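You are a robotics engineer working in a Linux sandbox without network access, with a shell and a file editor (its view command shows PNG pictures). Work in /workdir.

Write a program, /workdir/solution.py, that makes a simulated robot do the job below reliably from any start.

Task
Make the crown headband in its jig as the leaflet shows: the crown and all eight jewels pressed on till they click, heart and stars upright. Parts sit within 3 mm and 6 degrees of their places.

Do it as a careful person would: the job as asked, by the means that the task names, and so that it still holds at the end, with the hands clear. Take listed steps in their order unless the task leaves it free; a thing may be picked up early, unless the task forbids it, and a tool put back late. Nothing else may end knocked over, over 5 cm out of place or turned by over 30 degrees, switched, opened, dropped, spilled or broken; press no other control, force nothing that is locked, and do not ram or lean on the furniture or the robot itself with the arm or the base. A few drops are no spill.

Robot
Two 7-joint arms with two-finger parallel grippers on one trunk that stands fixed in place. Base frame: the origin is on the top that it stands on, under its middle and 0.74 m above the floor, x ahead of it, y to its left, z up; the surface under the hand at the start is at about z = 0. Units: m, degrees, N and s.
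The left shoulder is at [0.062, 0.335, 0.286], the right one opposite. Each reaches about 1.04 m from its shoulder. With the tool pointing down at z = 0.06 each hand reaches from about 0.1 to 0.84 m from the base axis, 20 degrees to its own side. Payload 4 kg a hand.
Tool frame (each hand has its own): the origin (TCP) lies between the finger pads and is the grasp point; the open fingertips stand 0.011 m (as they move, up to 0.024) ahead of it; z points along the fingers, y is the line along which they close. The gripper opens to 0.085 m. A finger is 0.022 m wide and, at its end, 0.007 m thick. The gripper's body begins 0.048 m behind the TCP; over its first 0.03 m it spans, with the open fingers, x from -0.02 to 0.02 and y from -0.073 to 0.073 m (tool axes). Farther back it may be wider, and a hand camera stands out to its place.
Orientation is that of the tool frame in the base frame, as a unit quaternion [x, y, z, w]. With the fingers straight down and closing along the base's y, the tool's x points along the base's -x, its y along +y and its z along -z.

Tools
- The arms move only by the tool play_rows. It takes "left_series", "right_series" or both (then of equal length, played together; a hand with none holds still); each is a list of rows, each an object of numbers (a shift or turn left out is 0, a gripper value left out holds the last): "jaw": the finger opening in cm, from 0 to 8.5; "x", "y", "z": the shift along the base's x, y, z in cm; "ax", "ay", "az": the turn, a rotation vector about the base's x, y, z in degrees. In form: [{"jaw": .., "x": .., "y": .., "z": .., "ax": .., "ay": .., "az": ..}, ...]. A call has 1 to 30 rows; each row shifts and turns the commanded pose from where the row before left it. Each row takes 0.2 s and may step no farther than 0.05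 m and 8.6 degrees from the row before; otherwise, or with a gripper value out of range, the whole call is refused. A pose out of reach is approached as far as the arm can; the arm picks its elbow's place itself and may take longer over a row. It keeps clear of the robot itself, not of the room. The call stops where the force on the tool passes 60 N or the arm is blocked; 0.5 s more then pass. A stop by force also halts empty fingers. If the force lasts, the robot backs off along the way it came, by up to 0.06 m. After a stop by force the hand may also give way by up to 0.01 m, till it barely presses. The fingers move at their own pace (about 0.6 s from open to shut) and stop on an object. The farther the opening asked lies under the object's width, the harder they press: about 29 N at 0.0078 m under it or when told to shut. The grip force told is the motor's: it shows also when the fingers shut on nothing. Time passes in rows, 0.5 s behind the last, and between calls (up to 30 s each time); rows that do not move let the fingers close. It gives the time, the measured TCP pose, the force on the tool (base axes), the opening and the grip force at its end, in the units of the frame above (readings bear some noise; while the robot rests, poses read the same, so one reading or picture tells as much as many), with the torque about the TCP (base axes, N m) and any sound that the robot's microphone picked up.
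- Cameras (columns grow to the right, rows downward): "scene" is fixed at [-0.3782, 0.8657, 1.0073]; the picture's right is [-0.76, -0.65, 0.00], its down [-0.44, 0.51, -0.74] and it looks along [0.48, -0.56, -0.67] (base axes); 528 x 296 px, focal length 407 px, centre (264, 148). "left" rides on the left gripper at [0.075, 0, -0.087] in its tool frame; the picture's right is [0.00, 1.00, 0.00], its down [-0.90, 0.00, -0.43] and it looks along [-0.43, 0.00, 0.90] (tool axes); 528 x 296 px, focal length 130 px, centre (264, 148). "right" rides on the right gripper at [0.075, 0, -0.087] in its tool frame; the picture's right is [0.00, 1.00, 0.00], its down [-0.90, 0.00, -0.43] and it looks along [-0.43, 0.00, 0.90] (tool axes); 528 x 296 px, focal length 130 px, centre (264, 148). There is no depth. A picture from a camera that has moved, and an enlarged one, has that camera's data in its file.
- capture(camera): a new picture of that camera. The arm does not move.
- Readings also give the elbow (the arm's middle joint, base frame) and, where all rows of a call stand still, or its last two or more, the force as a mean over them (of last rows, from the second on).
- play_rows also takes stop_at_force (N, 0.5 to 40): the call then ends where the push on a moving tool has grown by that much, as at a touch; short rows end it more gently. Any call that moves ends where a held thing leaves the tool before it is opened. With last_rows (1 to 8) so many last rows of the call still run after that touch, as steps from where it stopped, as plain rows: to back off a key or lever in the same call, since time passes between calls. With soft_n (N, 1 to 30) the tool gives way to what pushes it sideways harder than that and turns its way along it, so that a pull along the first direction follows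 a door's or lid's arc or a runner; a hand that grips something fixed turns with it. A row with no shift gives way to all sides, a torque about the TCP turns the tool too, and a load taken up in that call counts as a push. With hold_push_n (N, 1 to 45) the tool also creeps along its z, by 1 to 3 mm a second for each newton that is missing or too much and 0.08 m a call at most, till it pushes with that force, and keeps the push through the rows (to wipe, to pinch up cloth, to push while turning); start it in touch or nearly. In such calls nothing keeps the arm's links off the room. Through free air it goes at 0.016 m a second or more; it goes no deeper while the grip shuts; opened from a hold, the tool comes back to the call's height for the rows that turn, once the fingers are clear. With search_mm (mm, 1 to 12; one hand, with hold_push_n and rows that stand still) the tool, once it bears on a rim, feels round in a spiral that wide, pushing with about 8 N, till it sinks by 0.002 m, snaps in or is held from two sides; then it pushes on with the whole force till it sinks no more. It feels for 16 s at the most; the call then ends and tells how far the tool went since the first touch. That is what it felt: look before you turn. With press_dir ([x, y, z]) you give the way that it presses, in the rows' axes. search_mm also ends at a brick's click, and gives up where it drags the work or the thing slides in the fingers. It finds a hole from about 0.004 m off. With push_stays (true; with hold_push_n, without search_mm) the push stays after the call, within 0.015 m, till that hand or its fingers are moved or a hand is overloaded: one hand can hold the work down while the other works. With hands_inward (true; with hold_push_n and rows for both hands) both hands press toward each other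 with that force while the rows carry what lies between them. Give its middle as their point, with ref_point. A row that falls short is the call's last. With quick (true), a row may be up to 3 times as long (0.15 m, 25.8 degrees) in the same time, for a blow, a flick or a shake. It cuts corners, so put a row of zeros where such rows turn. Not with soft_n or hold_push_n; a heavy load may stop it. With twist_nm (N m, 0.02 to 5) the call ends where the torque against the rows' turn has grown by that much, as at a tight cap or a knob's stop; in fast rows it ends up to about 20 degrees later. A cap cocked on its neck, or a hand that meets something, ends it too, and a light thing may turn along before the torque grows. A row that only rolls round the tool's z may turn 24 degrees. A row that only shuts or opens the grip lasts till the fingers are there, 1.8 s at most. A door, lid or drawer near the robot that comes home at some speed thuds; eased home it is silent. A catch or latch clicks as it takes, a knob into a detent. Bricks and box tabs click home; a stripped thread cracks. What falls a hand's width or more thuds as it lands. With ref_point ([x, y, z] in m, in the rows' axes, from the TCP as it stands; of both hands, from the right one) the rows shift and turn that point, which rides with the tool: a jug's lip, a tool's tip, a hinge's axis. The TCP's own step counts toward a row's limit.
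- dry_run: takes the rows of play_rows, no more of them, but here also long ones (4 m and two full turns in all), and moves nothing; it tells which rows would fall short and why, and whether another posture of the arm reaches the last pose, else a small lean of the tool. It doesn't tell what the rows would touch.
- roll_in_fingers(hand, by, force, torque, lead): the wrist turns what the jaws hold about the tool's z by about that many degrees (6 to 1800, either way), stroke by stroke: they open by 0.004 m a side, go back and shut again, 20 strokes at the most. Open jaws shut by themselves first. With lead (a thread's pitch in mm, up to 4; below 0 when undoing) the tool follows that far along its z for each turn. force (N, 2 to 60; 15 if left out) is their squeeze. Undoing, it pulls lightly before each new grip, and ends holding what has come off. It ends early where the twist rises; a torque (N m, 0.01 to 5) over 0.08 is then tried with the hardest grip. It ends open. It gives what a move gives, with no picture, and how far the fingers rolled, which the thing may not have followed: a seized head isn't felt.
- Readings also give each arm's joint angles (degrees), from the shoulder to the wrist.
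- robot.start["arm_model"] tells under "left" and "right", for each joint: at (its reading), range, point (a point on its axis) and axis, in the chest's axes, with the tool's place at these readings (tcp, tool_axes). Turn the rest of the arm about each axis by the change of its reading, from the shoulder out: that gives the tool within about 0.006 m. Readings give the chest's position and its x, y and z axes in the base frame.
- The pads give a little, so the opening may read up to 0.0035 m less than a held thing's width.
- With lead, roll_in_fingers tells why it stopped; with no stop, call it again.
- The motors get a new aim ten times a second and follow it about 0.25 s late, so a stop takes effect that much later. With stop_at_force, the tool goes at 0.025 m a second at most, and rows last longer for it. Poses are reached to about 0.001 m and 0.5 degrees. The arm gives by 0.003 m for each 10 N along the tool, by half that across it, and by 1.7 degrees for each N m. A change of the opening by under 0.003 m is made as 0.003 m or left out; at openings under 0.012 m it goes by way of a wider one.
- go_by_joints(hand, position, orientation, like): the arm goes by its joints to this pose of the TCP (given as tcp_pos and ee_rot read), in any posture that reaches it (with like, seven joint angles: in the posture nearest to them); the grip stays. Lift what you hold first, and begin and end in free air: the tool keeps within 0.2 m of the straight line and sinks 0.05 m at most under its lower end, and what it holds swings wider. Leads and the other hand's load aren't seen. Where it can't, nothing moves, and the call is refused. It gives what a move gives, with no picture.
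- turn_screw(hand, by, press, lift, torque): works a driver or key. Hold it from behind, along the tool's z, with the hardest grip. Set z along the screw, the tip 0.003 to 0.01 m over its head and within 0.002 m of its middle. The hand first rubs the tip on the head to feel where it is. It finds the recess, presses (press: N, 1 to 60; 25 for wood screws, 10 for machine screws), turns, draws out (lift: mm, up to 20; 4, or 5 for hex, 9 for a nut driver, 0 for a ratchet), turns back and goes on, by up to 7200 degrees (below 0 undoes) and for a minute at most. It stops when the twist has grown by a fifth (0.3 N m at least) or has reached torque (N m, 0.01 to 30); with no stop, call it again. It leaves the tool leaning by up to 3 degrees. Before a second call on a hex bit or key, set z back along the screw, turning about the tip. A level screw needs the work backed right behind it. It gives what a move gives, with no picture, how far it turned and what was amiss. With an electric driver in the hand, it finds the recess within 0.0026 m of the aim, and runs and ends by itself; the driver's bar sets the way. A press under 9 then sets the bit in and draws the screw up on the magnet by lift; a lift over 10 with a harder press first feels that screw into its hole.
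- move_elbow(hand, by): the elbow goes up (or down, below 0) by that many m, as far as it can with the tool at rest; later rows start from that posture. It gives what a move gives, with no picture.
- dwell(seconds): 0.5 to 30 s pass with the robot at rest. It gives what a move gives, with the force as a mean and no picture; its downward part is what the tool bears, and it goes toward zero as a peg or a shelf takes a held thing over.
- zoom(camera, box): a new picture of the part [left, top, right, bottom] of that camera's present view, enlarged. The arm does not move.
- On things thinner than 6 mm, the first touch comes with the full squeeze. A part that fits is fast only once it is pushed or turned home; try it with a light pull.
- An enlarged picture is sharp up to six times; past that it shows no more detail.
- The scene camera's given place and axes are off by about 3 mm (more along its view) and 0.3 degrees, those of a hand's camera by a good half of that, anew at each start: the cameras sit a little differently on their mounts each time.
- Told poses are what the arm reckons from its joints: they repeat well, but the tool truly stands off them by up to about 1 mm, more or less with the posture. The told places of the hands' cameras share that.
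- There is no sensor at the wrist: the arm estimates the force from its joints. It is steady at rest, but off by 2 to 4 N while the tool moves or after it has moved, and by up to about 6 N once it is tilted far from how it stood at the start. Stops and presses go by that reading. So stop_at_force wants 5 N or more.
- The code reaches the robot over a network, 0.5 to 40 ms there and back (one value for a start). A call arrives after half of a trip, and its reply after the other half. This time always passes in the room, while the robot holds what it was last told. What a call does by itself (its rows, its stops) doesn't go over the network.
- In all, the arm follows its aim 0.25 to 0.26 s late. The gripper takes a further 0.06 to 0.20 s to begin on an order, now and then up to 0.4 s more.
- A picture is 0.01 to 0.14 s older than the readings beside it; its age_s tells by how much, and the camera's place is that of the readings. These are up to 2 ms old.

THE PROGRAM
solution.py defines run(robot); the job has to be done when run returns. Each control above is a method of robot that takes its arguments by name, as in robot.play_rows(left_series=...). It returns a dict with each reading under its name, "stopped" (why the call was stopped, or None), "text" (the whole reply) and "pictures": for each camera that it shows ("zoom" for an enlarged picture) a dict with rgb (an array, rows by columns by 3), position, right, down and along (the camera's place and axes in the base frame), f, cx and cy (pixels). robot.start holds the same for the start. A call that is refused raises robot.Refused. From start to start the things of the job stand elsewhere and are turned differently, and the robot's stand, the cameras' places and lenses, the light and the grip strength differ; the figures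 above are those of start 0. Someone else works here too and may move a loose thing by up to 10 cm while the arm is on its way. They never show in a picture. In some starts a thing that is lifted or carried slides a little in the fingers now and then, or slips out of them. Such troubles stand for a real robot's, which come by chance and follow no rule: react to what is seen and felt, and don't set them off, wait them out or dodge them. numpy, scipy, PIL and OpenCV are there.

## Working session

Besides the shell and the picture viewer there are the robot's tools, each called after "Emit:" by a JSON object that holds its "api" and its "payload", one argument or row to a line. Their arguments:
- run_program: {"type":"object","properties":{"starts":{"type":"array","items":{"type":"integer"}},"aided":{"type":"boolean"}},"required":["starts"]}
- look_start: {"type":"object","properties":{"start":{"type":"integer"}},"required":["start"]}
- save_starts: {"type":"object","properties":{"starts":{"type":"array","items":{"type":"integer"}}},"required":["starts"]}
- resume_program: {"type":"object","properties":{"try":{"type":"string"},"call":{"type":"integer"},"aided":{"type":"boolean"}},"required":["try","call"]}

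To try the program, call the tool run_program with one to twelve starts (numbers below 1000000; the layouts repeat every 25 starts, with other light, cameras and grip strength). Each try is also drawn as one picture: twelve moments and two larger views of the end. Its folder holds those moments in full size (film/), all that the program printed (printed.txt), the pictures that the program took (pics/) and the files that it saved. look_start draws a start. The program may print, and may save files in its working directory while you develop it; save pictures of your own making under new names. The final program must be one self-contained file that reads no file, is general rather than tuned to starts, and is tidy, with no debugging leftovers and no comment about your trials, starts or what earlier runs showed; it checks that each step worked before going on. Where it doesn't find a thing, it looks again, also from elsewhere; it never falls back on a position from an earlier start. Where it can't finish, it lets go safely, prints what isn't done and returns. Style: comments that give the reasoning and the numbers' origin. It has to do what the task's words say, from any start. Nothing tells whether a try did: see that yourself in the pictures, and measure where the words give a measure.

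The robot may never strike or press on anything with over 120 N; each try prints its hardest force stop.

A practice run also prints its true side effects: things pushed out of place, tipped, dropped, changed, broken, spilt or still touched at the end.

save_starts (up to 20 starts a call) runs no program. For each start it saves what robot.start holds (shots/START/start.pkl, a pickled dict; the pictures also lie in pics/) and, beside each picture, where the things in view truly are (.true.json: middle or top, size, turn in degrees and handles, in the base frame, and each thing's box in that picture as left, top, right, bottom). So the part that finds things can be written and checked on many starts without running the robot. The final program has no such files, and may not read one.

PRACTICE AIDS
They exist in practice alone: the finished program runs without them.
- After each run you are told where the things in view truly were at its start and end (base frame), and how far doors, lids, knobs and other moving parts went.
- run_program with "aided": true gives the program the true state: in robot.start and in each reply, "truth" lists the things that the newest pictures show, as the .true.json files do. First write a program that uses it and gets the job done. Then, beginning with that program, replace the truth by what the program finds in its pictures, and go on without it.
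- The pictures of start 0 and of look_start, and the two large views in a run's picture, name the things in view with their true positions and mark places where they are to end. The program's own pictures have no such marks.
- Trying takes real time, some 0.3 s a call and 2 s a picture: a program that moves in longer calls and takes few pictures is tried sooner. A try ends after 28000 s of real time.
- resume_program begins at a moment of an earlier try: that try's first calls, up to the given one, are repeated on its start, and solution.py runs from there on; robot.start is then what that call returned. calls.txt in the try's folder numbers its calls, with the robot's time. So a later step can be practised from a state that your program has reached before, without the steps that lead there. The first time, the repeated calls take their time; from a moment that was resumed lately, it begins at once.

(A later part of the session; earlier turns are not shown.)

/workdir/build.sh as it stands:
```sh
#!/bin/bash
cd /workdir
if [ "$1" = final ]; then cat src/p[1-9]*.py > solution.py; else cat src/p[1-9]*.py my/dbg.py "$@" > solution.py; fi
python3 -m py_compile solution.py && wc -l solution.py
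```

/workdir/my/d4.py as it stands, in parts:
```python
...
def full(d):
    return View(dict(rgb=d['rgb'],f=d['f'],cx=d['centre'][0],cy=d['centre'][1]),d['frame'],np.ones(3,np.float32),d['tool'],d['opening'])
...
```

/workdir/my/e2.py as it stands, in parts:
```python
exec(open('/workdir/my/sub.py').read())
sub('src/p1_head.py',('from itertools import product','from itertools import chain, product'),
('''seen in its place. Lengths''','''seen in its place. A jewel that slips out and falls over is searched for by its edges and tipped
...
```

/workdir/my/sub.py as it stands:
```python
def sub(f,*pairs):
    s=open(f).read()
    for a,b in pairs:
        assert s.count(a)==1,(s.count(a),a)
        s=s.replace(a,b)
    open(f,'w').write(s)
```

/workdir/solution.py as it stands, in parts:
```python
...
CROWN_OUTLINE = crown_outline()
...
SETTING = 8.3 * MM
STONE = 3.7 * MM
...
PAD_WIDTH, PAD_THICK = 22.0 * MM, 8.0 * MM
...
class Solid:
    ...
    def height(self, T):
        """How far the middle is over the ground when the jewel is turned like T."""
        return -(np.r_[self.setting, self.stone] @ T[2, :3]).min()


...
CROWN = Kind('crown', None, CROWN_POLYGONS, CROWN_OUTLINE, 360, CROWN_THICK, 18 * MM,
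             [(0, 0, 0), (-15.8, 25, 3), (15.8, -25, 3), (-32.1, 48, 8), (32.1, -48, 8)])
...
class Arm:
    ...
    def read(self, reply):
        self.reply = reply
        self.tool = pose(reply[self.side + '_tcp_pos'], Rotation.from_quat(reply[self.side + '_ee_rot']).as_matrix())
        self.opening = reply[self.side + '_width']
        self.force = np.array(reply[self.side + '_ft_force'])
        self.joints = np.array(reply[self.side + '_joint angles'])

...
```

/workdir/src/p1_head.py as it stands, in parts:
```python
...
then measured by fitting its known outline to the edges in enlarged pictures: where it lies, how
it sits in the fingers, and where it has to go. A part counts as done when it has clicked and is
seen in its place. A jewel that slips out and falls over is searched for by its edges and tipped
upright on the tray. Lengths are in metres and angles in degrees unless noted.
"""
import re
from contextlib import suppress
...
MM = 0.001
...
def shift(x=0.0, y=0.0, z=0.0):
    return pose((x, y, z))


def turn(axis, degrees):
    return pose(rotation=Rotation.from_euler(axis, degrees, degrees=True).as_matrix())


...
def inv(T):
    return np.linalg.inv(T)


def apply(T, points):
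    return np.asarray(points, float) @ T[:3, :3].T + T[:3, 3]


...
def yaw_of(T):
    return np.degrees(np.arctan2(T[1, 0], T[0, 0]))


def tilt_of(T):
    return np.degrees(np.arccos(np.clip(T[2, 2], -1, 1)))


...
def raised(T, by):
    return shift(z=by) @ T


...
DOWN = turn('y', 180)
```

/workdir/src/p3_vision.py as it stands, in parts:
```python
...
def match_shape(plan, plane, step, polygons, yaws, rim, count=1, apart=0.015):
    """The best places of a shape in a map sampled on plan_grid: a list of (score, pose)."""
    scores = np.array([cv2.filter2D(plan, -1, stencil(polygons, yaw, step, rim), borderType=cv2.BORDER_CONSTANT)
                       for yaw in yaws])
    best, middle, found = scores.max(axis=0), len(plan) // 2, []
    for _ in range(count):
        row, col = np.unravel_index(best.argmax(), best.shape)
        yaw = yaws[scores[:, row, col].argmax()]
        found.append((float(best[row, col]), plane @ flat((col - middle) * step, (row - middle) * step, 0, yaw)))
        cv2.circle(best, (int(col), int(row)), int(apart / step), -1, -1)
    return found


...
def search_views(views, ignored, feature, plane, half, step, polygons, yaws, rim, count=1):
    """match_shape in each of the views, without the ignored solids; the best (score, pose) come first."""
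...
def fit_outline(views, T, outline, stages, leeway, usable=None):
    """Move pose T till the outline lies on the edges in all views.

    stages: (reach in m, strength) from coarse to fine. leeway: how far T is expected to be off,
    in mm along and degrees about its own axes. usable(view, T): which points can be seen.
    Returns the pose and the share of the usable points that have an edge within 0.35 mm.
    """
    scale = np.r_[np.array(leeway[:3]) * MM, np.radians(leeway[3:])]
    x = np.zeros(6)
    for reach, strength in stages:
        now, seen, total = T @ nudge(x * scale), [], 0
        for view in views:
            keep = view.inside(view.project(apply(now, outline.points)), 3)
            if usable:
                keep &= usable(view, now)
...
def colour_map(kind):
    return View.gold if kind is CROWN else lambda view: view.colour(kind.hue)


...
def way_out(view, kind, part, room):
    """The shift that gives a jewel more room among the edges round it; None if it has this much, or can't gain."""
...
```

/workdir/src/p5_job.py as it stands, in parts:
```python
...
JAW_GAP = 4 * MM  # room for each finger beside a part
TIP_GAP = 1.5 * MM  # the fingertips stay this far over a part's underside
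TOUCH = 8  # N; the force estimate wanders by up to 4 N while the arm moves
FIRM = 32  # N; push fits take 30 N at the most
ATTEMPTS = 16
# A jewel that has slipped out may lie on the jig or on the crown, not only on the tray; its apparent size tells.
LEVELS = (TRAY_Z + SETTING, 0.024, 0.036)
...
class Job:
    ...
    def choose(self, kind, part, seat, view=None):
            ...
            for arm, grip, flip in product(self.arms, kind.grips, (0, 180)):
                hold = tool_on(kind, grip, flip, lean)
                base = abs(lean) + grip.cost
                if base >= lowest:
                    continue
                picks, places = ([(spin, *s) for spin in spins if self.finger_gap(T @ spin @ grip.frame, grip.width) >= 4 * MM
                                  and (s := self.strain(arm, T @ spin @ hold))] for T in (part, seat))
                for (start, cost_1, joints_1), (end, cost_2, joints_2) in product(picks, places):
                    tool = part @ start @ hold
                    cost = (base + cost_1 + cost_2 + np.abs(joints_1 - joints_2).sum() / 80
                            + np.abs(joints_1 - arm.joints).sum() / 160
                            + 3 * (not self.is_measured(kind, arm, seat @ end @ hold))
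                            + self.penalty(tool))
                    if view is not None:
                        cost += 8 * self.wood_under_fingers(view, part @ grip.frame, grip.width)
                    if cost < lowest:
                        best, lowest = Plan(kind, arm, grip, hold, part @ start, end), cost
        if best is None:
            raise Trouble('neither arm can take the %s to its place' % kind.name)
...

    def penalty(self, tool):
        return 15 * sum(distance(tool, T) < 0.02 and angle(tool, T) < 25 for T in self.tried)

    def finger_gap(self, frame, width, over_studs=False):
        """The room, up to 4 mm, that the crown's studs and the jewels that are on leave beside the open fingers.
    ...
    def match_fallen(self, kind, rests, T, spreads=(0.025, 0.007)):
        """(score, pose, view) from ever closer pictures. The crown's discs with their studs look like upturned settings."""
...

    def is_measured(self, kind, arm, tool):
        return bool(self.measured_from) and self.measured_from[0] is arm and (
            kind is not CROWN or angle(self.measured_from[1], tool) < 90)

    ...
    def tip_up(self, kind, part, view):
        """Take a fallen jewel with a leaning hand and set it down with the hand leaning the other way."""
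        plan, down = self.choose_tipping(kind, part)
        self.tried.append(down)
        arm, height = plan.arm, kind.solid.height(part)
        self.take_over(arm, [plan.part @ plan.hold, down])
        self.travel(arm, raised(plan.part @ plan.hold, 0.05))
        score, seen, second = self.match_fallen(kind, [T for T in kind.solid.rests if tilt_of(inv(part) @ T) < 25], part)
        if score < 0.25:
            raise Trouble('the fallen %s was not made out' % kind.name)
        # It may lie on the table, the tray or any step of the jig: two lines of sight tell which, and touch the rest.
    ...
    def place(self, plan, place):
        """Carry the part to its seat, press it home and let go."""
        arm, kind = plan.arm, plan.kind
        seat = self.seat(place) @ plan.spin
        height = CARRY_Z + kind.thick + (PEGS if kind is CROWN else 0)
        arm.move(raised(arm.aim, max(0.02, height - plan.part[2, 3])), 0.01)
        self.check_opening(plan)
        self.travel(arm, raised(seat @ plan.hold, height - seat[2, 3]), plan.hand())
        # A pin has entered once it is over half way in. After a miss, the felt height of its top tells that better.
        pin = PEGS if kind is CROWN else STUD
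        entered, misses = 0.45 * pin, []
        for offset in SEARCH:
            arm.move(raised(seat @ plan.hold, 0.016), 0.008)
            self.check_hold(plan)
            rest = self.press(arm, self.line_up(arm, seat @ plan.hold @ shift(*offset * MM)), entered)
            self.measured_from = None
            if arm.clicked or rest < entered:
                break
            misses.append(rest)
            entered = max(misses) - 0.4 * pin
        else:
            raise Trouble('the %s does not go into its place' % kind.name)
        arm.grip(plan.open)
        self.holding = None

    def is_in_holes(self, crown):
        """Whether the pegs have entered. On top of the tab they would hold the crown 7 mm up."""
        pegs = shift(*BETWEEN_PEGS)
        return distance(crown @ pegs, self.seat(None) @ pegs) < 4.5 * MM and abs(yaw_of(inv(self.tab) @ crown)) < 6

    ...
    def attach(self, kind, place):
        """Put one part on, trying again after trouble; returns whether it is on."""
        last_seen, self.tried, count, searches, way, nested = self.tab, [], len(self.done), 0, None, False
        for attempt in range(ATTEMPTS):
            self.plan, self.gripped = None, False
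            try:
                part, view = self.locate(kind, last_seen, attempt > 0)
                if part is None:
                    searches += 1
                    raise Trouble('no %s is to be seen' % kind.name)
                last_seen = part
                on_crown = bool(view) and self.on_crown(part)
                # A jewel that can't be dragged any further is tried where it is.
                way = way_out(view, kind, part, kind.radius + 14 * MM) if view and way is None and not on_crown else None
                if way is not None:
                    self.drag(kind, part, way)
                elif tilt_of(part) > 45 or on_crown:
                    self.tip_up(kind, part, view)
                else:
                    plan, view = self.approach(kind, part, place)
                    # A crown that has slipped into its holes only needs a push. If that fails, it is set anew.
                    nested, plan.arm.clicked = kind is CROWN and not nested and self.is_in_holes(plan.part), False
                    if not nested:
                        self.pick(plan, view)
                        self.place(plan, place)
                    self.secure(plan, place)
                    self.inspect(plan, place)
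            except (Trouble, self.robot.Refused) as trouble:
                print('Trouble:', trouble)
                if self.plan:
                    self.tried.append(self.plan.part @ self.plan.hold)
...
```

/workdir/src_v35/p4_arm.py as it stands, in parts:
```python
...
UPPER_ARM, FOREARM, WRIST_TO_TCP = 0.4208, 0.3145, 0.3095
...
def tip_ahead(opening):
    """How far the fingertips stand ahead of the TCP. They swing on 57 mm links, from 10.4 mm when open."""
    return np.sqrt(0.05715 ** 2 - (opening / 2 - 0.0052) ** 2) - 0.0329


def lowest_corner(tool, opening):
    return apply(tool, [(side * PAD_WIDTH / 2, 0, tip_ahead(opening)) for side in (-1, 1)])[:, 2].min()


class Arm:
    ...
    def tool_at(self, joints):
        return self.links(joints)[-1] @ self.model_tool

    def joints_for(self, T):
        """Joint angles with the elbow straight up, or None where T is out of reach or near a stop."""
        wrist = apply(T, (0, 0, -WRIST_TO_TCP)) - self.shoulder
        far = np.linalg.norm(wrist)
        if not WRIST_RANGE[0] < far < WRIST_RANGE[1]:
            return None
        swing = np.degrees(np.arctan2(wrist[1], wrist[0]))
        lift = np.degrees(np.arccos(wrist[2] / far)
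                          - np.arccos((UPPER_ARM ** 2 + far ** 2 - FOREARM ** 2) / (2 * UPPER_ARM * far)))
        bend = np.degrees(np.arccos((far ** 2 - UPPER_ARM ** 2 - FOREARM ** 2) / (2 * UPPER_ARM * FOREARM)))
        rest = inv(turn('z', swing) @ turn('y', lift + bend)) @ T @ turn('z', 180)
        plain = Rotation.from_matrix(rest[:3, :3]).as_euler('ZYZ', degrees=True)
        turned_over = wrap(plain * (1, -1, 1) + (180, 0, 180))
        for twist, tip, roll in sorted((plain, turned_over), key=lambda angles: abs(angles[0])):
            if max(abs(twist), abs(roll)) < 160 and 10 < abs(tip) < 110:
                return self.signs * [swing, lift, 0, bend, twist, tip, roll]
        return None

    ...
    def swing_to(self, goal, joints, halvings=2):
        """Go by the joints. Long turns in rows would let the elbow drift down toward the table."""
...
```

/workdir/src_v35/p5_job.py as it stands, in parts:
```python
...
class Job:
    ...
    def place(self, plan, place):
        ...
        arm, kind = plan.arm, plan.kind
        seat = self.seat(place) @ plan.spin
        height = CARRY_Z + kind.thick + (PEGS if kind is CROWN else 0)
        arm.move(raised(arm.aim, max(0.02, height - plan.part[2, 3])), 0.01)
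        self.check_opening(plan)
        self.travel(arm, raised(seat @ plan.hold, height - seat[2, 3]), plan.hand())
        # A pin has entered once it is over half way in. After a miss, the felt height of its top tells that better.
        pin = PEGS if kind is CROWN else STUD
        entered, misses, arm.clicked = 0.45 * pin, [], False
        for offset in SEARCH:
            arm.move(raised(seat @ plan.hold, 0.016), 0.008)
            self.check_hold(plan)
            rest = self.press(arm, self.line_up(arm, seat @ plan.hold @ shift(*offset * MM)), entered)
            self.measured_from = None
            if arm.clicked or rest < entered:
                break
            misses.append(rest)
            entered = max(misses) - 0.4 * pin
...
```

```bash
cd /workdir; for s in 0 1 2 3 5 9 13 16; do echo "--- $s"; sed -n '/DROP/,$p' runs/040_start$s/log.txt | grep "DROP\|in holes\|PRESS\|TROUBLE\|sight\|picked\|  plan" | cut -c1-170 | uniq; done
```

```text
--- 0
DROP mode 3 [('gold c', (0.226, 0.2, 0.025), 0), ('pink h', (0.147, 0.2, 0.016), 0)]
  plan right across 0 tool [235.3 191.8  26.9] yaw 90.0 tilt 0.0 spin 0 gap [44, 43]
   fit#8 sight crown n=1 q=0.88 d=[-4.21  1.81 11.57] [-0.32  0.02 -0.02] | [224.6 200.   29.6] yaw -90.0 tilt 0.3
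   fit#9 sight crown n=1 q=0.88 d=[-8.21 -2.19 11.57] [-0.32  0.02 -0.02] | [224.6 200.   29.6] yaw -90.0 tilt 0.3
  plan right across 0 tool [233.2 200.   38.4] yaw 90.0 tilt 0.3 spin 0 gap [43, 43]
  in holes True [-0.22 -0.18  1.67] [-0.32  0.03 -0.06]
    PRESS True [-18.2  28.4   9.8]
--- 1
DROP mode 1 [('gold c', (0.305, -0.267, 0.027), 6), ('pink h', (0.245, -0.319, 0.016), 0)]
  plan left across 0 tool [ 316.9 -266.8   26.9] yaw -40.0 tilt 0.0 spin 0 gap [64, 61]
   fit#11 sight crown n=1 q=0.87 d=[ 3.23  0.45 14.65] [-5.54 -0.31 -0.2 ] | [ 304.1 -267.2   32.6] yaw -42.2 tilt 5.5
   fit#12 sight crown n=1 q=0.43 d=[-7.03 -4.03 -3.19] [-13.97   0.72  -6.3 ] | [ 303.4 -271.9   14.8] yaw -46.3 tilt 14.0
  plan left across 0 tool [ 310.3 -260.2   40.7] yaw -42.2 tilt 5.5 spin 0 gap [58, 61]
  in holes False [5.48 1.11 6.38] [-5.53 -0.45  2.8 ]
  picked w 73.7/74.6 grip 39.8
DROP mode 2 [('gold c', (0.303, -0.262, 0.027), 6), ('pink h', (0.245, -0.319, 0.016), 0)]
  plan left across 1 tool [ 320.4 -277.1   29.5] yaw -65.8 tilt 0.0 spin 0 gap [66, 66]
   fit#19 sight crown n=1 q=0.91 d=[ 2.96 -1.47 15.27] [-5.99 -0.24 -3.27] | [ 302.6 -262.4   33.3] yaw -45.2 tilt 6.0
   fit#20 sight crown n=1 q=0.91 d=[ 3.38 -3.86 15.26] [-5.95 -0.66  4.72] | [ 302.6 -262.4   33.3] yaw -45.2 tilt 6.0
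  plan right across 0 tool [ 309.2 -255.7   41.2] yaw 134.8 tilt 6.0 spin 0 gap [68, 69]
   fit#21 sight crown n=1 q=0.72 d=[ 0.6   0.12 -1.95] [-0.31  0.46 -3.02] | [ 303.  -262.9   31.3] yaw -45.1 tilt 6.3
   fit#22 sight crown n=1 q=0.72 d=[ 0.59  0.16 -1.95] [-0.32  0.45  0.22] | [ 303.  -262.9   31.3] yaw -45.1 tilt 6.3
  plan right across 0 tool [ 309.7 -256.2   39.2] yaw 134.9 tilt 6.3 spin 0 gap [67, 69]
  in holes False [0.79 3.38 5.29] [-6.31  0.06 -0.07]
  picked w 74.1/74.6 grip 40.6
    PRESS False [ 0.5 -0.   5.2]
    PRESS True [0.3 0.3 0.1]
--- 2
DROP mode 1 [('gold c', (0.225, -0.1, 0.025), 0), ('pink h', (0.146, -0.1, 0.016), 0)]
  plan left across 0 tool [ 235.6 -107.9   26.9] yaw -90.0 tilt 0.0 spin 0 gap [42, 46]
   fit#9 sight crown n=1 q=0.87 d=[ 2.21  0.33 10.57] [-0.09  0.02  0.3 ] | [ 223.4 -100.1   28.6] yaw -89.7 tilt 0.1
   fit#10 sight crown n=1 q=0.28 d=[-5.39 -3.63 -5.7 ] [-6.47 -9.11  1.97] | [ 223.5 -102.5   12.3] yaw -87.5 tilt 11.2
  plan left across 0 tool [ 232.  -100.    37.4] yaw -89.7 tilt 0.1 spin 0 gap [46, 46]
  in holes True [ 0.3  -1.67  0.9 ] [-0.09  0.05  0.08]
    PRESS True [ -0.4  -0.2 -10.4]
--- 3
DROP mode 3 [('gold c', (0.227, 0.1, 0.025), 0), ('pink h', (0.148, 0.1, 0.016), 0)]
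  plan right across 0 tool [235.   99.5  26.9] yaw 90.0 tilt 0.0 spin 0 gap [43, 46]
   fit#8 sight crown n=1 q=0.90 d=[-2.07  0.27 10.7 ] [-0.45  0.16 -0.29] | [224.7  99.6  28.7] yaw -90.3 tilt 0.5
   fit#9 sight crown n=1 q=0.90 d=[-0.07 -1.73 10.7 ] [-0.45  0.16 -0.29] | [224.7  99.6  28.7] yaw -90.3 tilt 0.5
  plan right across 0 tool [233.3  99.5  37.5] yaw 89.7 tilt 0.5 spin 0 gap [46, 46]
  in holes True [-0.17  0.27  1.94] [-0.45  0.14 -0.23]
    PRESS True [-27.   -0.9  15.1]
--- 5
DROP mode 1 [('gold c', (0.303, -0.259, 0.027), 6), ('pink h', (0.246, -0.32, 0.016), 0)]
  plan left across 0 tool [ 314.3 -256.4   26.9] yaw -50.0 tilt 0.0 spin 0 gap [42, 53]
   fit#11 sight crown n=1 q=0.88 d=[ 2.69 -0.06 13.02] [-5.75 -0.03  0.35] | [ 301.5 -260.    31. ] yaw -47.6 tilt 5.7
   fit#12 sight crown n=1 q=0.36 d=[-2.11 -4.38 11.79] [  2.88 -13.64   2.99] | [ 303.1 -263.1   29.8] yaw -47.3 tilt 13.9
  plan left across 0 tool [ 308.5 -253.6   39. ] yaw -47.6 tilt 5.7 spin 0 gap [47, 53]
  in holes False [-3.83  4.54  6.08] [-5.74  0.04 -2.65]
  picked w 73.6/74.6 grip 41.7
DROP mode 2 [('gold c', (0.305, -0.262, 0.027), 6), ('pink h', (0.246, -0.319, 0.016), 0)]
  plan left across 0 tool [ 313.3 -255.4   26.9] yaw 140.0 tilt 0.0 spin 0 gap [42, 53]
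   fit#19 sight crown n=1 q=0.91 d=[-3.31  1.39 12.93] [-6.18  0.38 -2.86] | [ 304.2 -262.7   30.9] yaw -44.9 tilt 6.2
   fit#20 sight crown n=1 q=0.91 d=[-2.22 -2.85 12.93] [-6.17  0.49 -4.85] | [ 304.2 -262.7   30.9] yaw -44.9 tilt 6.2
  plan right across 0 tool [ 310.9 -256.    38.8] yaw 135.1 tilt 6.2 spin 0 gap [47, 53]
   fit#21 sight crown n=1 q=0.75 d=[ 0.1  -0.25  0.68] [ 0.26  0.8  -2.46] | [ 304.2 -262.9   31.6] yaw -44.5 tilt 6.0
   fit#22 sight crown n=1 q=0.75 d=[ 0.11 -0.24  0.68] [0.24 0.81 0.41] | [ 304.2 -262.9   31.6] yaw -44.5 tilt 6.0
  plan right across 0 tool [ 310.9 -256.3   39.6] yaw 135.5 tilt 6.0 spin 0 gap [48, 53]
  in holes False [1.13 4.35 6.76] [-5.95  0.96  0.5 ]
  picked w 73.6/74.6 grip 41.1
    PRESS True [ 0.4 -0.2  0.7]
--- 9
DROP mode 2 [('gold c', (0.302, -0.264, 0.025), 0), ('pink h', (0.246, -0.32, 0.016), 0)]
  plan left across 0 tool [ 313.5 -264.4   26.9] yaw -40.0 tilt 0.0 spin 0 gap [38, 43]
   fit#10 sight crown n=1 q=0.78 d=[ 4.67  1.2  11.43] [-0.34  0.06  3.12] | [ 300.1 -265.7   29.4] yaw -44.9 tilt 0.3
   fit#11 sight crown n=1 q=0.35 d=[ 8.02 -0.04 12.83] [-2.79 -1.68 -4.1 ] | [ 314.2 -276.2   30.8] yaw -44.1 tilt 3.3
  plan left across 0 tool [ 306.1 -259.6   38.3] yaw -44.9 tilt 0.3 spin 0 gap [44, 43]
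  in holes True [-0.88 -0.08  2.25] [-0.34  0.1   0.15]
    PRESS True [ 0.1 -0.8 -9. ]
--- 13
DROP mode 1 [('gold c', (0.266, -0.23, 0.025), 0), ('pink h', (0.21, -0.286, 0.016), 0)]
  plan left across 0 tool [ 274.9 -229.    26.9] yaw -50.0 tilt 0.0 spin 0 gap [54, 51]
   fit#7 sight crown n=1 q=0.88 d=[ 3.24 -0.11 10.7 ] [-0.17 -0.38  2.36] | [ 264.4 -231.    28.7] yaw -45.6 tilt 0.4
   fit#8 sight crown n=1 q=0.88 d=[-5.21 -0.74 10.71] [-0.16 -0.38  4.36] | [ 264.4 -231.    28.7] yaw -45.6 tilt 0.4
  plan left across 0 tool [ 270.5 -225.    37.6] yaw -45.6 tilt 0.4 spin 0 gap [50, 51]
  in holes True [ 0.2  -1.31  1.63] [-0.18 -0.41 -0.58]
    PRESS True [ 0.1  0.1 -9.7]
--- 16
DROP mode 0 [('gold c', (0.222, 0.121, 0.027), 5), ('pink h', (0.148, 0.1, 0.016), 0)]
  plan right across 0 tool [231.8 125.4  26.9] yaw 100.0 tilt 0.0 spin 0 gap [39, 46]
   fit#7 sight crown n=1 q=0.86 d=[-1.83  0.17 12.96] [-4.49 -2.8   2.11] | [221.4 121.8  31. ] yaw -81.8 tilt 5.3
   fit#8 sight crown n=1 q=0.30 d=[ 1.32 -3.56  9.47] [ 5.18 12.99 -1.87] | [220.1 122.   27.5] yaw -81.3 tilt 14.0
  plan right across 0 tool [230.5 123.5  39.1] yaw 98.2 tilt 5.3 spin 0 gap [38, 46]
  in holes False [-19.32  -3.87   5.03] [-4.33 -3.06  8.35]
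  picked w 73.6/74.6 grip 27.1
DROP mode 0 [('gold c', (0.221, 0.066, 0.023), 0), ('pink h', (0.147, 0.1, 0.016), 0)]
  plan right across 0 tool [231.8  62.5  26.9] yaw 80.0 tilt 0.0 spin 0 gap [49, 46]
   fit#14 sight crown n=1 q=0.87 d=[-2.64  0.36  9.68] [ 0.16  0.14 -2.24] | [220.3  66.5  27.7] yaw -104.2 tilt 0.2
   fit#15 sight crown n=1 q=0.87 d=[-1.93 -3.49  9.68] [ 0.17  0.13 -4.24] | [220.3  66.5  27.7] yaw -104.2 tilt 0.2
  plan right across 0 tool [228.6  64.3  36.6] yaw 75.8 tilt 0.2 spin 0 gap [51, 46]
  in holes False [29.08 -4.43  0.29] [  0.18   0.11 -14.  ]
  picked w 73.6/74.6 grip 26.4
    PRESS True [-0.3  0.4 -0. ]
```

```bash
cd /workdir; cp -r src src_v40; ./build.sh final; awk 'length>120{print FILENAME":"FNR": "length": "$0}' src/*.py; python3 -m pyflakes solution.py 2>&1 | head; python3 - <<'EOF'
import ast,re,collections
s=open('/workdir/solution.py').read(); t=ast.parse(s)
names=[n.name for n in ast.walk(t) if isinstance(n,(ast.FunctionDef,ast.ClassDef))]
names+=[x.id for n in t.body if isinstance(n,ast.Assign) for tg in n.targets for x in ast.walk(tg) if isinstance(x,ast.Name)]
names+=[x.attr for x in ast.walk(t) if isinstance(x,ast.Attribute) and isinstance(x.ctx,ast.Store)]
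for n in sorted(set(names)):
    if len(re.findall(r'\b'+n+r'\b',s))<2: print('unused',n)
EOF
```

```text
1721 solution.py
src/p3_vision.py:307: 121:     return search_views([view], ignored, colour_map(kind), guess @ turn('z', -yaw_of(guess)), kind.radius + spread, step,
src/p3_vision.py:389: 129:         np.add.at(kernel, tuple(np.round(at[:, ::-1]).astype(int).T), -along ** 2 / (np.abs(along) + 1e-9) / np.abs(along).sum())
src/p3_vision.py:400: 122:         scores = sum(cv2.filter2D(np.float32(image), -1, np.float32(k)) for image, k in terms)[reach:-reach, reach:-reach]
src/p4_arm.py:79: 125:         links = np.r_[np.linspace(self.shoulder, elbow, 8)[3:], np.linspace(elbow, apply(T, (0, 0, -WRIST_TO_TCP)), 7)[1:-1]]
src/p4_arm.py:138: 122:             return self.swing_to(self.tool_at(middle), middle, halvings - 1) and self.swing_to(goal, joints, halvings - 1)
src/p5_job.py:48: 123:     return grip.frame @ turn('z', flip) @ shift(beside, 0, tips) @ turn('y', lean) @ DOWN @ shift(z=-tip_ahead(grip.width))
src/p5_job.py:177: 126:                 picks, places = ([(spin, *s) for spin in spins if self.finger_gap(T @ spin @ grip.frame, grip.width) >= 4 * MM
src/p5_job.py:287: 124:         """(score, pose, view) from ever closer pictures. The crown's discs with their studs look like upturned settings."""
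src/p5_job.py:290: 125:         groups = [([R for R in rests if tilt_of(R) < 45], ignored), ([R for R in rests if tilt_of(R) > 45], ignored + discs)]
src/p5_job.py:507: 121:             # On its side, a jewel digs into the tray and won't slide. It is then tall enough to be gripped over the rim.
src/p5_job.py:516: 125:         crown = np.c_[apply(self.crown, CROWN_OUTLINE.points[::8]), np.full(len(CROWN_OUTLINE.points[::8]), SETTING + STONE)]
src/p5_job.py:538: 122:             yaws = [yaw_of(part @ turn('z', a + grip.angle)) for grip in kind.grips for a in range(0, 360, kind.symmetry)]
src/p5_job.py:556: 128:                         cost = base + cost_1 + cost_2 + 1.5 * left[last] + 30 * in_vain + np.abs(joints_1 - joints_2).sum() / 80
src/p5_job.py:573: 121:         score, seen, second = self.match_fallen(kind, [T for T in kind.solid.rests if tilt_of(inv(part) @ T) < 25], part)
src/p5_job.py:594: 124:         lowest = min(middle[2, 3] - kind.solid.height(middle @ inv(plan.part) @ part), lowest_corner(down, plan.grip.width))
src/p5_job.py:737: 121:                 way = way_out(view, kind, part, kind.radius + 14 * MM) if view and way is None and not on_crown else None
python3.13: No module named pyflakes
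unused __add__
```

```bash
cd /workdir; cat > /tmp/e6.py <<'EOF'
import sys; sys.path.insert(0,'my')
from sub import sub
sub('src/p1_head.py',
("""it sits in the fingers, and where it has to go. A part counts as done when it has clicked and is
seen in its place. A jewel that slips out and falls over is searched for by its edges and tipped
upright on the tray. Lengths are in metres and angles in degrees unless noted.
""","""it sits in the fingers, and where it has to go. A part counts as done when it has clicked and is
seen in its place. A part that has been moved or has slipped out is searched for anew. A fallen
jewel is known by its edges; it is lifted off the crown or slid clear of what it lies against, and
tipped upright. Lengths are in metres and angles in degrees unless noted.
"""))
sub('src/p3_vision.py',
("""    return search_views([view], ignored, colour_map(kind), guess @ turn('z', -yaw_of(guess)), kind.radius + spread, step,
                        kind.polygons, np.arange(0, kind.symmetry, 6), rim)[0]
""","""    plane, yaws = guess @ turn('z', -yaw_of(guess)), np.arange(0, kind.symmetry, 6)
    return search_views([view], ignored, colour_map(kind), plane, kind.radius + spread, step, kind.polygons, yaws, rim)[0]
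""".replace("return search_views([view], ignored, colour_map(kind), plane, kind.radius + spread, step, kind.polygons, yaws, rim)[0]",
"""return search_views([view], ignored, colour_map(kind), plane, kind.radius + spread, step,
                        kind.polygons, yaws, rim)[0]""")),
("""        np.add.at(kernel, tuple(np.round(at[:, ::-1]).astype(int).T), -along ** 2 / (np.abs(along) + 1e-9) / np.abs(along).sum())
""","""        weights = -along ** 2 / (np.abs(along) + 1e-9) / np.abs(along).sum()
        np.add.at(kernel, tuple(np.round(at[:, ::-1]).astype(int).T), weights)
"""),
("""        scores = sum(cv2.filter2D(np.float32(image), -1, np.float32(k)) for image, k in terms)[reach:-reach, reach:-reach]
""","""        scores = sum(cv2.filter2D(np.float32(image), -1, np.float32(k)) for image, k in terms)
        scores = scores[reach:-reach, reach:-reach]
"""),
('''    """The best places of a shape in a map sampled on plan_grid: a list of (score, pose)."""
''','''    """The best places of a shape in a map sampled on plan_grid: a list of (score, pose).

    A shape filled with the feature, and none round it, scores 1. Blur and glints take up to half of that.
    """
'''),
("""    Returns the pose and the share of the usable points that have an edge within 0.35 mm.
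""","""    Returns the pose and the share of the usable points that have an edge within 0.35 mm;
    stray edges alone make up about a third.
"""))
sub('src/p4_arm.py',
("""        links = np.r_[np.linspace(self.shoulder, elbow, 8)[3:], np.linspace(elbow, apply(T, (0, 0, -WRIST_TO_TCP)), 7)[1:-1]]
""","""        wrist = apply(T, (0, 0, -WRIST_TO_TCP))
        links = np.r_[np.linspace(self.shoulder, elbow, 8)[3:], np.linspace(elbow, wrist, 7)[1:-1]]
"""),
("""            return self.swing_to(self.tool_at(middle), middle, halvings - 1) and self.swing_to(goal, joints, halvings - 1)
""","""            return all(self.swing_to(T, q, halvings - 1) for T, q in ((self.tool_at(middle), middle), (goal, joints)))
"""))
sub('src/p5_job.py',
("""    return grip.frame @ turn('z', flip) @ shift(beside, 0, tips) @ turn('y', lean) @ DOWN @ shift(z=-tip_ahead(grip.width))
""","""    at_tips = grip.frame @ turn('z', flip) @ shift(beside, 0, tips) @ turn('y', lean) @ DOWN
    return at_tips @ shift(z=-tip_ahead(grip.width))
"""),
("""                picks, places = ([(spin, *s) for spin in spins if self.finger_gap(T @ spin @ grip.frame, grip.width) >= 4 * MM
                                  and (s""","""                picks, places = ([(spin, *s) for spin in spins
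                                  if self.finger_gap(T @ spin @ grip.frame, grip.width) >= 4 * MM
                                  and (s"""),
('''        """(score, pose, view) from ever closer pictures. The crown's discs with their studs look like upturned settings."""
''','''        """(score, pose, view) of a jewel near T, from ever closer pictures."""
        # The crown's discs with their studs look like upturned settings.
'''),
("""        groups = [([R for R in rests if tilt_of(R) < 45], ignored), ([R for R in rests if tilt_of(R) > 45], ignored + discs)]
""","""        groups = [([R for R in rests if tilt_of(R) < 45], ignored),
                  ([R for R in rests if tilt_of(R) > 45], ignored + discs)]
"""),
("""            # On its side, a jewel digs into the tray and won't slide. It is then tall enough to be gripped over the rim.
""","""            # On its side, a jewel won't slide on the tray. It is then tall enough to be gripped over the rim.
"""),
("""        crown = np.c_[apply(self.crown, CROWN_OUTLINE.points[::8]), np.full(len(CROWN_OUTLINE.points[::8]), SETTING + STONE)]
        ways = []
""","""        rim, ways = apply(self.crown, CROWN_OUTLINE.points[::8]), []
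        crown = np.c_[rim, np.full(len(rim), SETTING + STONE)]
"""),
("""            yaws = [yaw_of(part @ turn('z', a + grip.angle)) for grip in kind.grips for a in range(0, 360, kind.symmetry)]
""","""            yaws = [yaw_of(part @ turn('z', a + grip.angle))
                    for grip, a in product(kind.grips, range(0, 360, kind.symmetry))]
"""),
("""                        cost = base + cost_1 + cost_2 + 1.5 * left[last] + 30 * in_vain + np.abs(joints_1 - joints_2).sum() / 80
""","""                        cost = (base + cost_1 + cost_2 + 1.5 * left[last] + 30 * in_vain
                                + np.abs(joints_1 - joints_2).sum() / 80)
"""),
("""        score, seen, second = self.match_fallen(kind, [T for T in kind.solid.rests if tilt_of(inv(part) @ T) < 25], part)
""","""        rests = [T for T in kind.solid.rests if tilt_of(inv(part) @ T) < 25]
        score, seen, second = self.match_fallen(kind, rests, part)
"""),
("""        lowest = min(middle[2, 3] - kind.solid.height(middle @ inv(plan.part) @ part), lowest_corner(down, plan.grip.width))
        down = raised(down, middle[2, 3] - lowest)
""","""        underside = middle[2, 3] - kind.solid.height(middle @ inv(plan.part) @ part)
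        down = raised(down, middle[2, 3] - min(underside, lowest_corner(down, plan.grip.width)))
"""),
("""                # A jewel that can't be dragged any further is tried where it is.
                way = way_out(view, kind, part, kind.radius + 14 * MM) if view and way is None and not on_crown else None
""","""                # A jewel that has just been dragged, or that lies on the crown, is tried where it is.
                may_drag = view and way is None and not on_crown
                way = way_out(view, kind, part, kind.radius + FINGER_ROOM) if may_drag else None
"""),
("""TIP_GAP = 1.5 * MM""","""FINGER_ROOM = JAW_GAP + PAD_THICK + 2 * MM  # what an open finger takes up beside a part, and a margin
TIP_GAP = 1.5 * MM"""),
("""ATTEMPTS = 16
""","""ATTEMPTS = 16  # an upturned jewel takes up to seven: a lift, three drags, two tippings and the pick
"""),
('''        """Take a fallen jewel with a leaning hand and set it down with the hand leaning the other way."""
''','''        """Take a fallen jewel and set it down on a free spot; the change of the hand's lean tips it."""
'''),
("""        last_seen, self.tried, count, searches, way, nested = self.tab, [], len(self.done), 0, None, False
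""","""        self.tried, count = [], len(self.done)
        last_seen, searches, way, nested = self.tab, 0, None, False
"""),
("""                    nested, plan.arm.clicked = kind is CROWN and not nested and self.is_in_holes(plan.part), False
""","""                    nested = kind is CROWN and not nested and self.is_in_holes(plan.part)
                    plan.arm.clicked = False
"""),
('''        """Carry the part to its seat, press it home and let go."""''','''        """Carry the part to its seat, press it in and let go."""'''),
("""                    tool = part @ start @ hold
                    cost = (""","""                    tool = part @ start @ hold
                    # In degrees of lean: short swings and a seat that is measured already only break ties.
                    cost = ("""),
("""    def penalty(self, tool):
""",'''    def penalty(self, tool):
        """A cost for a tool pose that has failed before, so that the next attempt goes about it differently."""
'''),
("""    def is_measured(self, kind, arm, tool):
""",'''    def is_measured(self, kind, arm, tool):
        """The arm's errors cancel only if it measured the seat itself, and for the crown in a like posture."""
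'''))
EOF
python3 /tmp/e6.py; ./build.sh final; awk 'length>120{print FILENAME":"FNR": "length": "$0}' src/*.py; grep -n -i "start\b\|starts\|trial\|\brun\b\|runs\|earlier\|debug\|tried" solution.py | grep "#\|\"\"\"" ; sed -n '/def place/,$p' src/p5_job.py
```

```text
1744 solution.py
174:    outline = rim.where(rim.outward[:, 1] > -0.5)  # the lower side runs into the band
236:    """A kind of part. Its sides go down by thick; rest_z is its frame's usual height at the start."""
363:    """Points on a square in a frame's xy plane; columns run along its x and rows along its y."""
1029:        self.tried = []  # tool poses that have not led to the present part being on
1179:            # A hand may start astride the leaflet's top edge, so it first goes straight up.
1343:        # A crown that has slipped out may cover the tab; the earlier measure has to do then.
1700:                # A jewel that has just been dragged, or that lies on the crown, is tried where it is.
    def place(self, plan, place):
        """Carry the part to its seat, press it in and let go."""
        arm, kind = plan.arm, plan.kind
        seat = self.seat(place) @ plan.spin
        height = CARRY_Z + kind.thick + (PEGS if kind is CROWN else 0)
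        arm.move(raised(arm.aim, max(0.02, height - plan.part[2, 3])), 0.01)
        self.check_opening(plan)
        self.travel(arm, raised(seat @ plan.hold, height - seat[2, 3]), plan.hand())
        # A pin has entered once it is over half way in. After a miss, the felt height of its top tells that better.
        pin = PEGS if kind is CROWN else STUD
        entered, misses = 0.45 * pin, []
        for offset in SEARCH:
            arm.move(raised(seat @ plan.hold, 0.016), 0.008)
            self.check_hold(plan)
            rest = self.press(arm, self.line_up(arm, seat @ plan.hold @ shift(*offset * MM)), entered)
            self.measured_from = None
            if arm.clicked or rest < entered:
                break
            misses.append(rest)
            entered = max(misses) - 0.4 * pin
        else:
            raise Trouble('the %s does not go into its place' % kind.name)
        arm.grip(plan.open)
        self.holding = None

    def is_in_holes(self, crown):
        """Whether the pegs have entered. On top of the tab they would hold the crown 7 mm up."""
        pegs = shift(*BETWEEN_PEGS)
        return distance(crown @ pegs, self.seat(None) @ pegs) < 4.5 * MM and abs(yaw_of(inv(self.tab) @ crown)) < 6

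    def secure(self, plan, place):
        """See to it that a part on its seat has clicked."""
        arm, kind, seat = plan.arm, plan.kind, self.seat(place) @ plan.spin
        for _ in range(2):
            if not arm.clicked:
                self.push_on_top(arm, apply(seat, BETWEEN_PEGS if kind is CROWN else (0, 0, STONE)))
        if not arm.clicked:
            self.views = []
            raise Trouble('the %s did not click' % kind.name)
        if place is None:
            self.crown = seat
        else:
            self.done.append((kind, place))

    def inspect(self, plan, place):
        """Rise from a part that has clicked and see that it sits in its place."""
        arm, kind, tool = plan.arm, plan.kind, plan.arm.aim
        arm.move(raised(tool, 0.016), 0.008)
        close = self.measure_crown(arm, tool)
        if place is None:
            seat, part = self.seat(place), self.crown
        else:
            seat = self.seat(place) @ plan.spin
            if match_part(close[0], kind, seat, 0.005)[0] < 0.3:
                self.done.pop()
                raise Trouble('the %s is not on the crown' % kind.name)
            part, _ = fit_part(close, kind, seat, 2.5 * MM, (3, 3, 0.5, 0.2, 0.2, 8))
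        if distance(part, seat) > 3 * MM or (kind.symmetry > 36 and angle(part, seat) > 6):
            print('The %s has clicked, but does not look straight.' % kind.name)

    def let_go(self):
        """After trouble: set down what is held where it was taken, open the fingers and rise."""
        arm, plan, self.holding = self.arm, self.holding, None
        if plan and arm.opening > plan.grip.width - 6 * MM:
            goal = plan.part @ plan.hold
            if distance(arm.aim, goal) > 0.01:
                arm.move(arm.lifted(arm.aim, goal[2, 3] + CARRY_Z), 0.01)
                try:
                    self.travel(arm, raised(goal, CARRY_Z), plan.hand())
                except (Trouble, self.robot.Refused):
                    goal = raised(arm.aim, goal[2, 3] - arm.aim[2, 3])
                arm.move(raised(goal, -1 * MM), 0.005, stop_at_force=TOUCH)
        if plan:
            arm.grip(plan.open)
            self.views = []
        arm.move(arm.lifted(arm.aim, 0.12), 0.01)
        arm.grip(FULL_OPENING)

    def attach(self, kind, place):
        """Put one part on, trying again after trouble; returns whether it is on."""
        self.tried, count = [], len(self.done)
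        last_seen, searches, way, nested = self.tab, 0, None, False
        for attempt in range(ATTEMPTS):
            self.plan, self.gripped = None, False
            try:
                part, view = self.locate(kind, last_seen, attempt > 0)
                if part is None:
                    searches += 1
                    raise Trouble('no %s is to be seen' % kind.name)
                last_seen = part
                on_crown = bool(view) and self.on_crown(part)
                # A jewel that has just been dragged, or that lies on the crown, is tried where it is.
                may_drag = view and way is None and not on_crown
                way = way_out(view, kind, part, kind.radius + FINGER_ROOM) if may_drag else None
                if way is not None:
                    self.drag(kind, part, way)
                elif tilt_of(part) > 45 or on_crown:
                    self.tip_up(kind, part, view)
                else:
                    plan, view = self.approach(kind, part, place)
                    # A crown that has slipped into its holes only needs a push. If that fails, it is set anew.
                    nested = kind is CROWN and not nested and self.is_in_holes(plan.part)
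                    plan.arm.clicked = False
                    if not nested:
                        self.pick(plan, view)
                        self.place(plan, place)
                    self.secure(plan, place)
                    self.inspect(plan, place)
            except (Trouble, self.robot.Refused) as trouble:
                print('Trouble:', trouble)
                if self.plan:
                    self.tried.append(self.plan.part @ self.plan.hold)
                self.let_go()
                if self.gripped and kind is not CROWN:
                    self.lost[kind] = self.arm.tool
            if self.crown is not None if place is None else len(self.done) > count:
                return True
            if searches == 2:
                break
        return False


def run(robot):
    job = Job(robot)
    to_do = [(CROWN, None)] + [(kind, shift(x * MM, y * MM, SETTING)) for kind, (x, y) in STEPS]
    try:
        job.survey()
        while to_do and job.attach(*to_do[0]):
            to_do.pop(0)
    except (Trouble, robot.Refused) as trouble:
        print('Trouble:', trouble)
    job.arm.move(job.arm.lifted(job.arm.aim, 0.18))
    if to_do:
        print('Not done:', ', '.join(kind.name for kind, _ in to_do))
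    else:
        print('The crown and all eight jewels have clicked into their places.')
```

```bash
cd /workdir; cat > /tmp/e7.py <<'EOF'
import sys; sys.path.insert(0,'my')
from sub import sub
sub('src/p5_job.py',
("""                    plan.arm.clicked = False
                    if not nested:
""","""                    if nested:
                        plan.arm.clicked = False
                    else:
"""),
("""        entered, misses = 0.45 * pin, []
""","""        entered, misses, arm.clicked = 0.45 * pin, [], False
"""))
EOF
python3 /tmp/e7.py; ./build.sh final; cp -r src src_v41
```

```text
1745 solution.py
```

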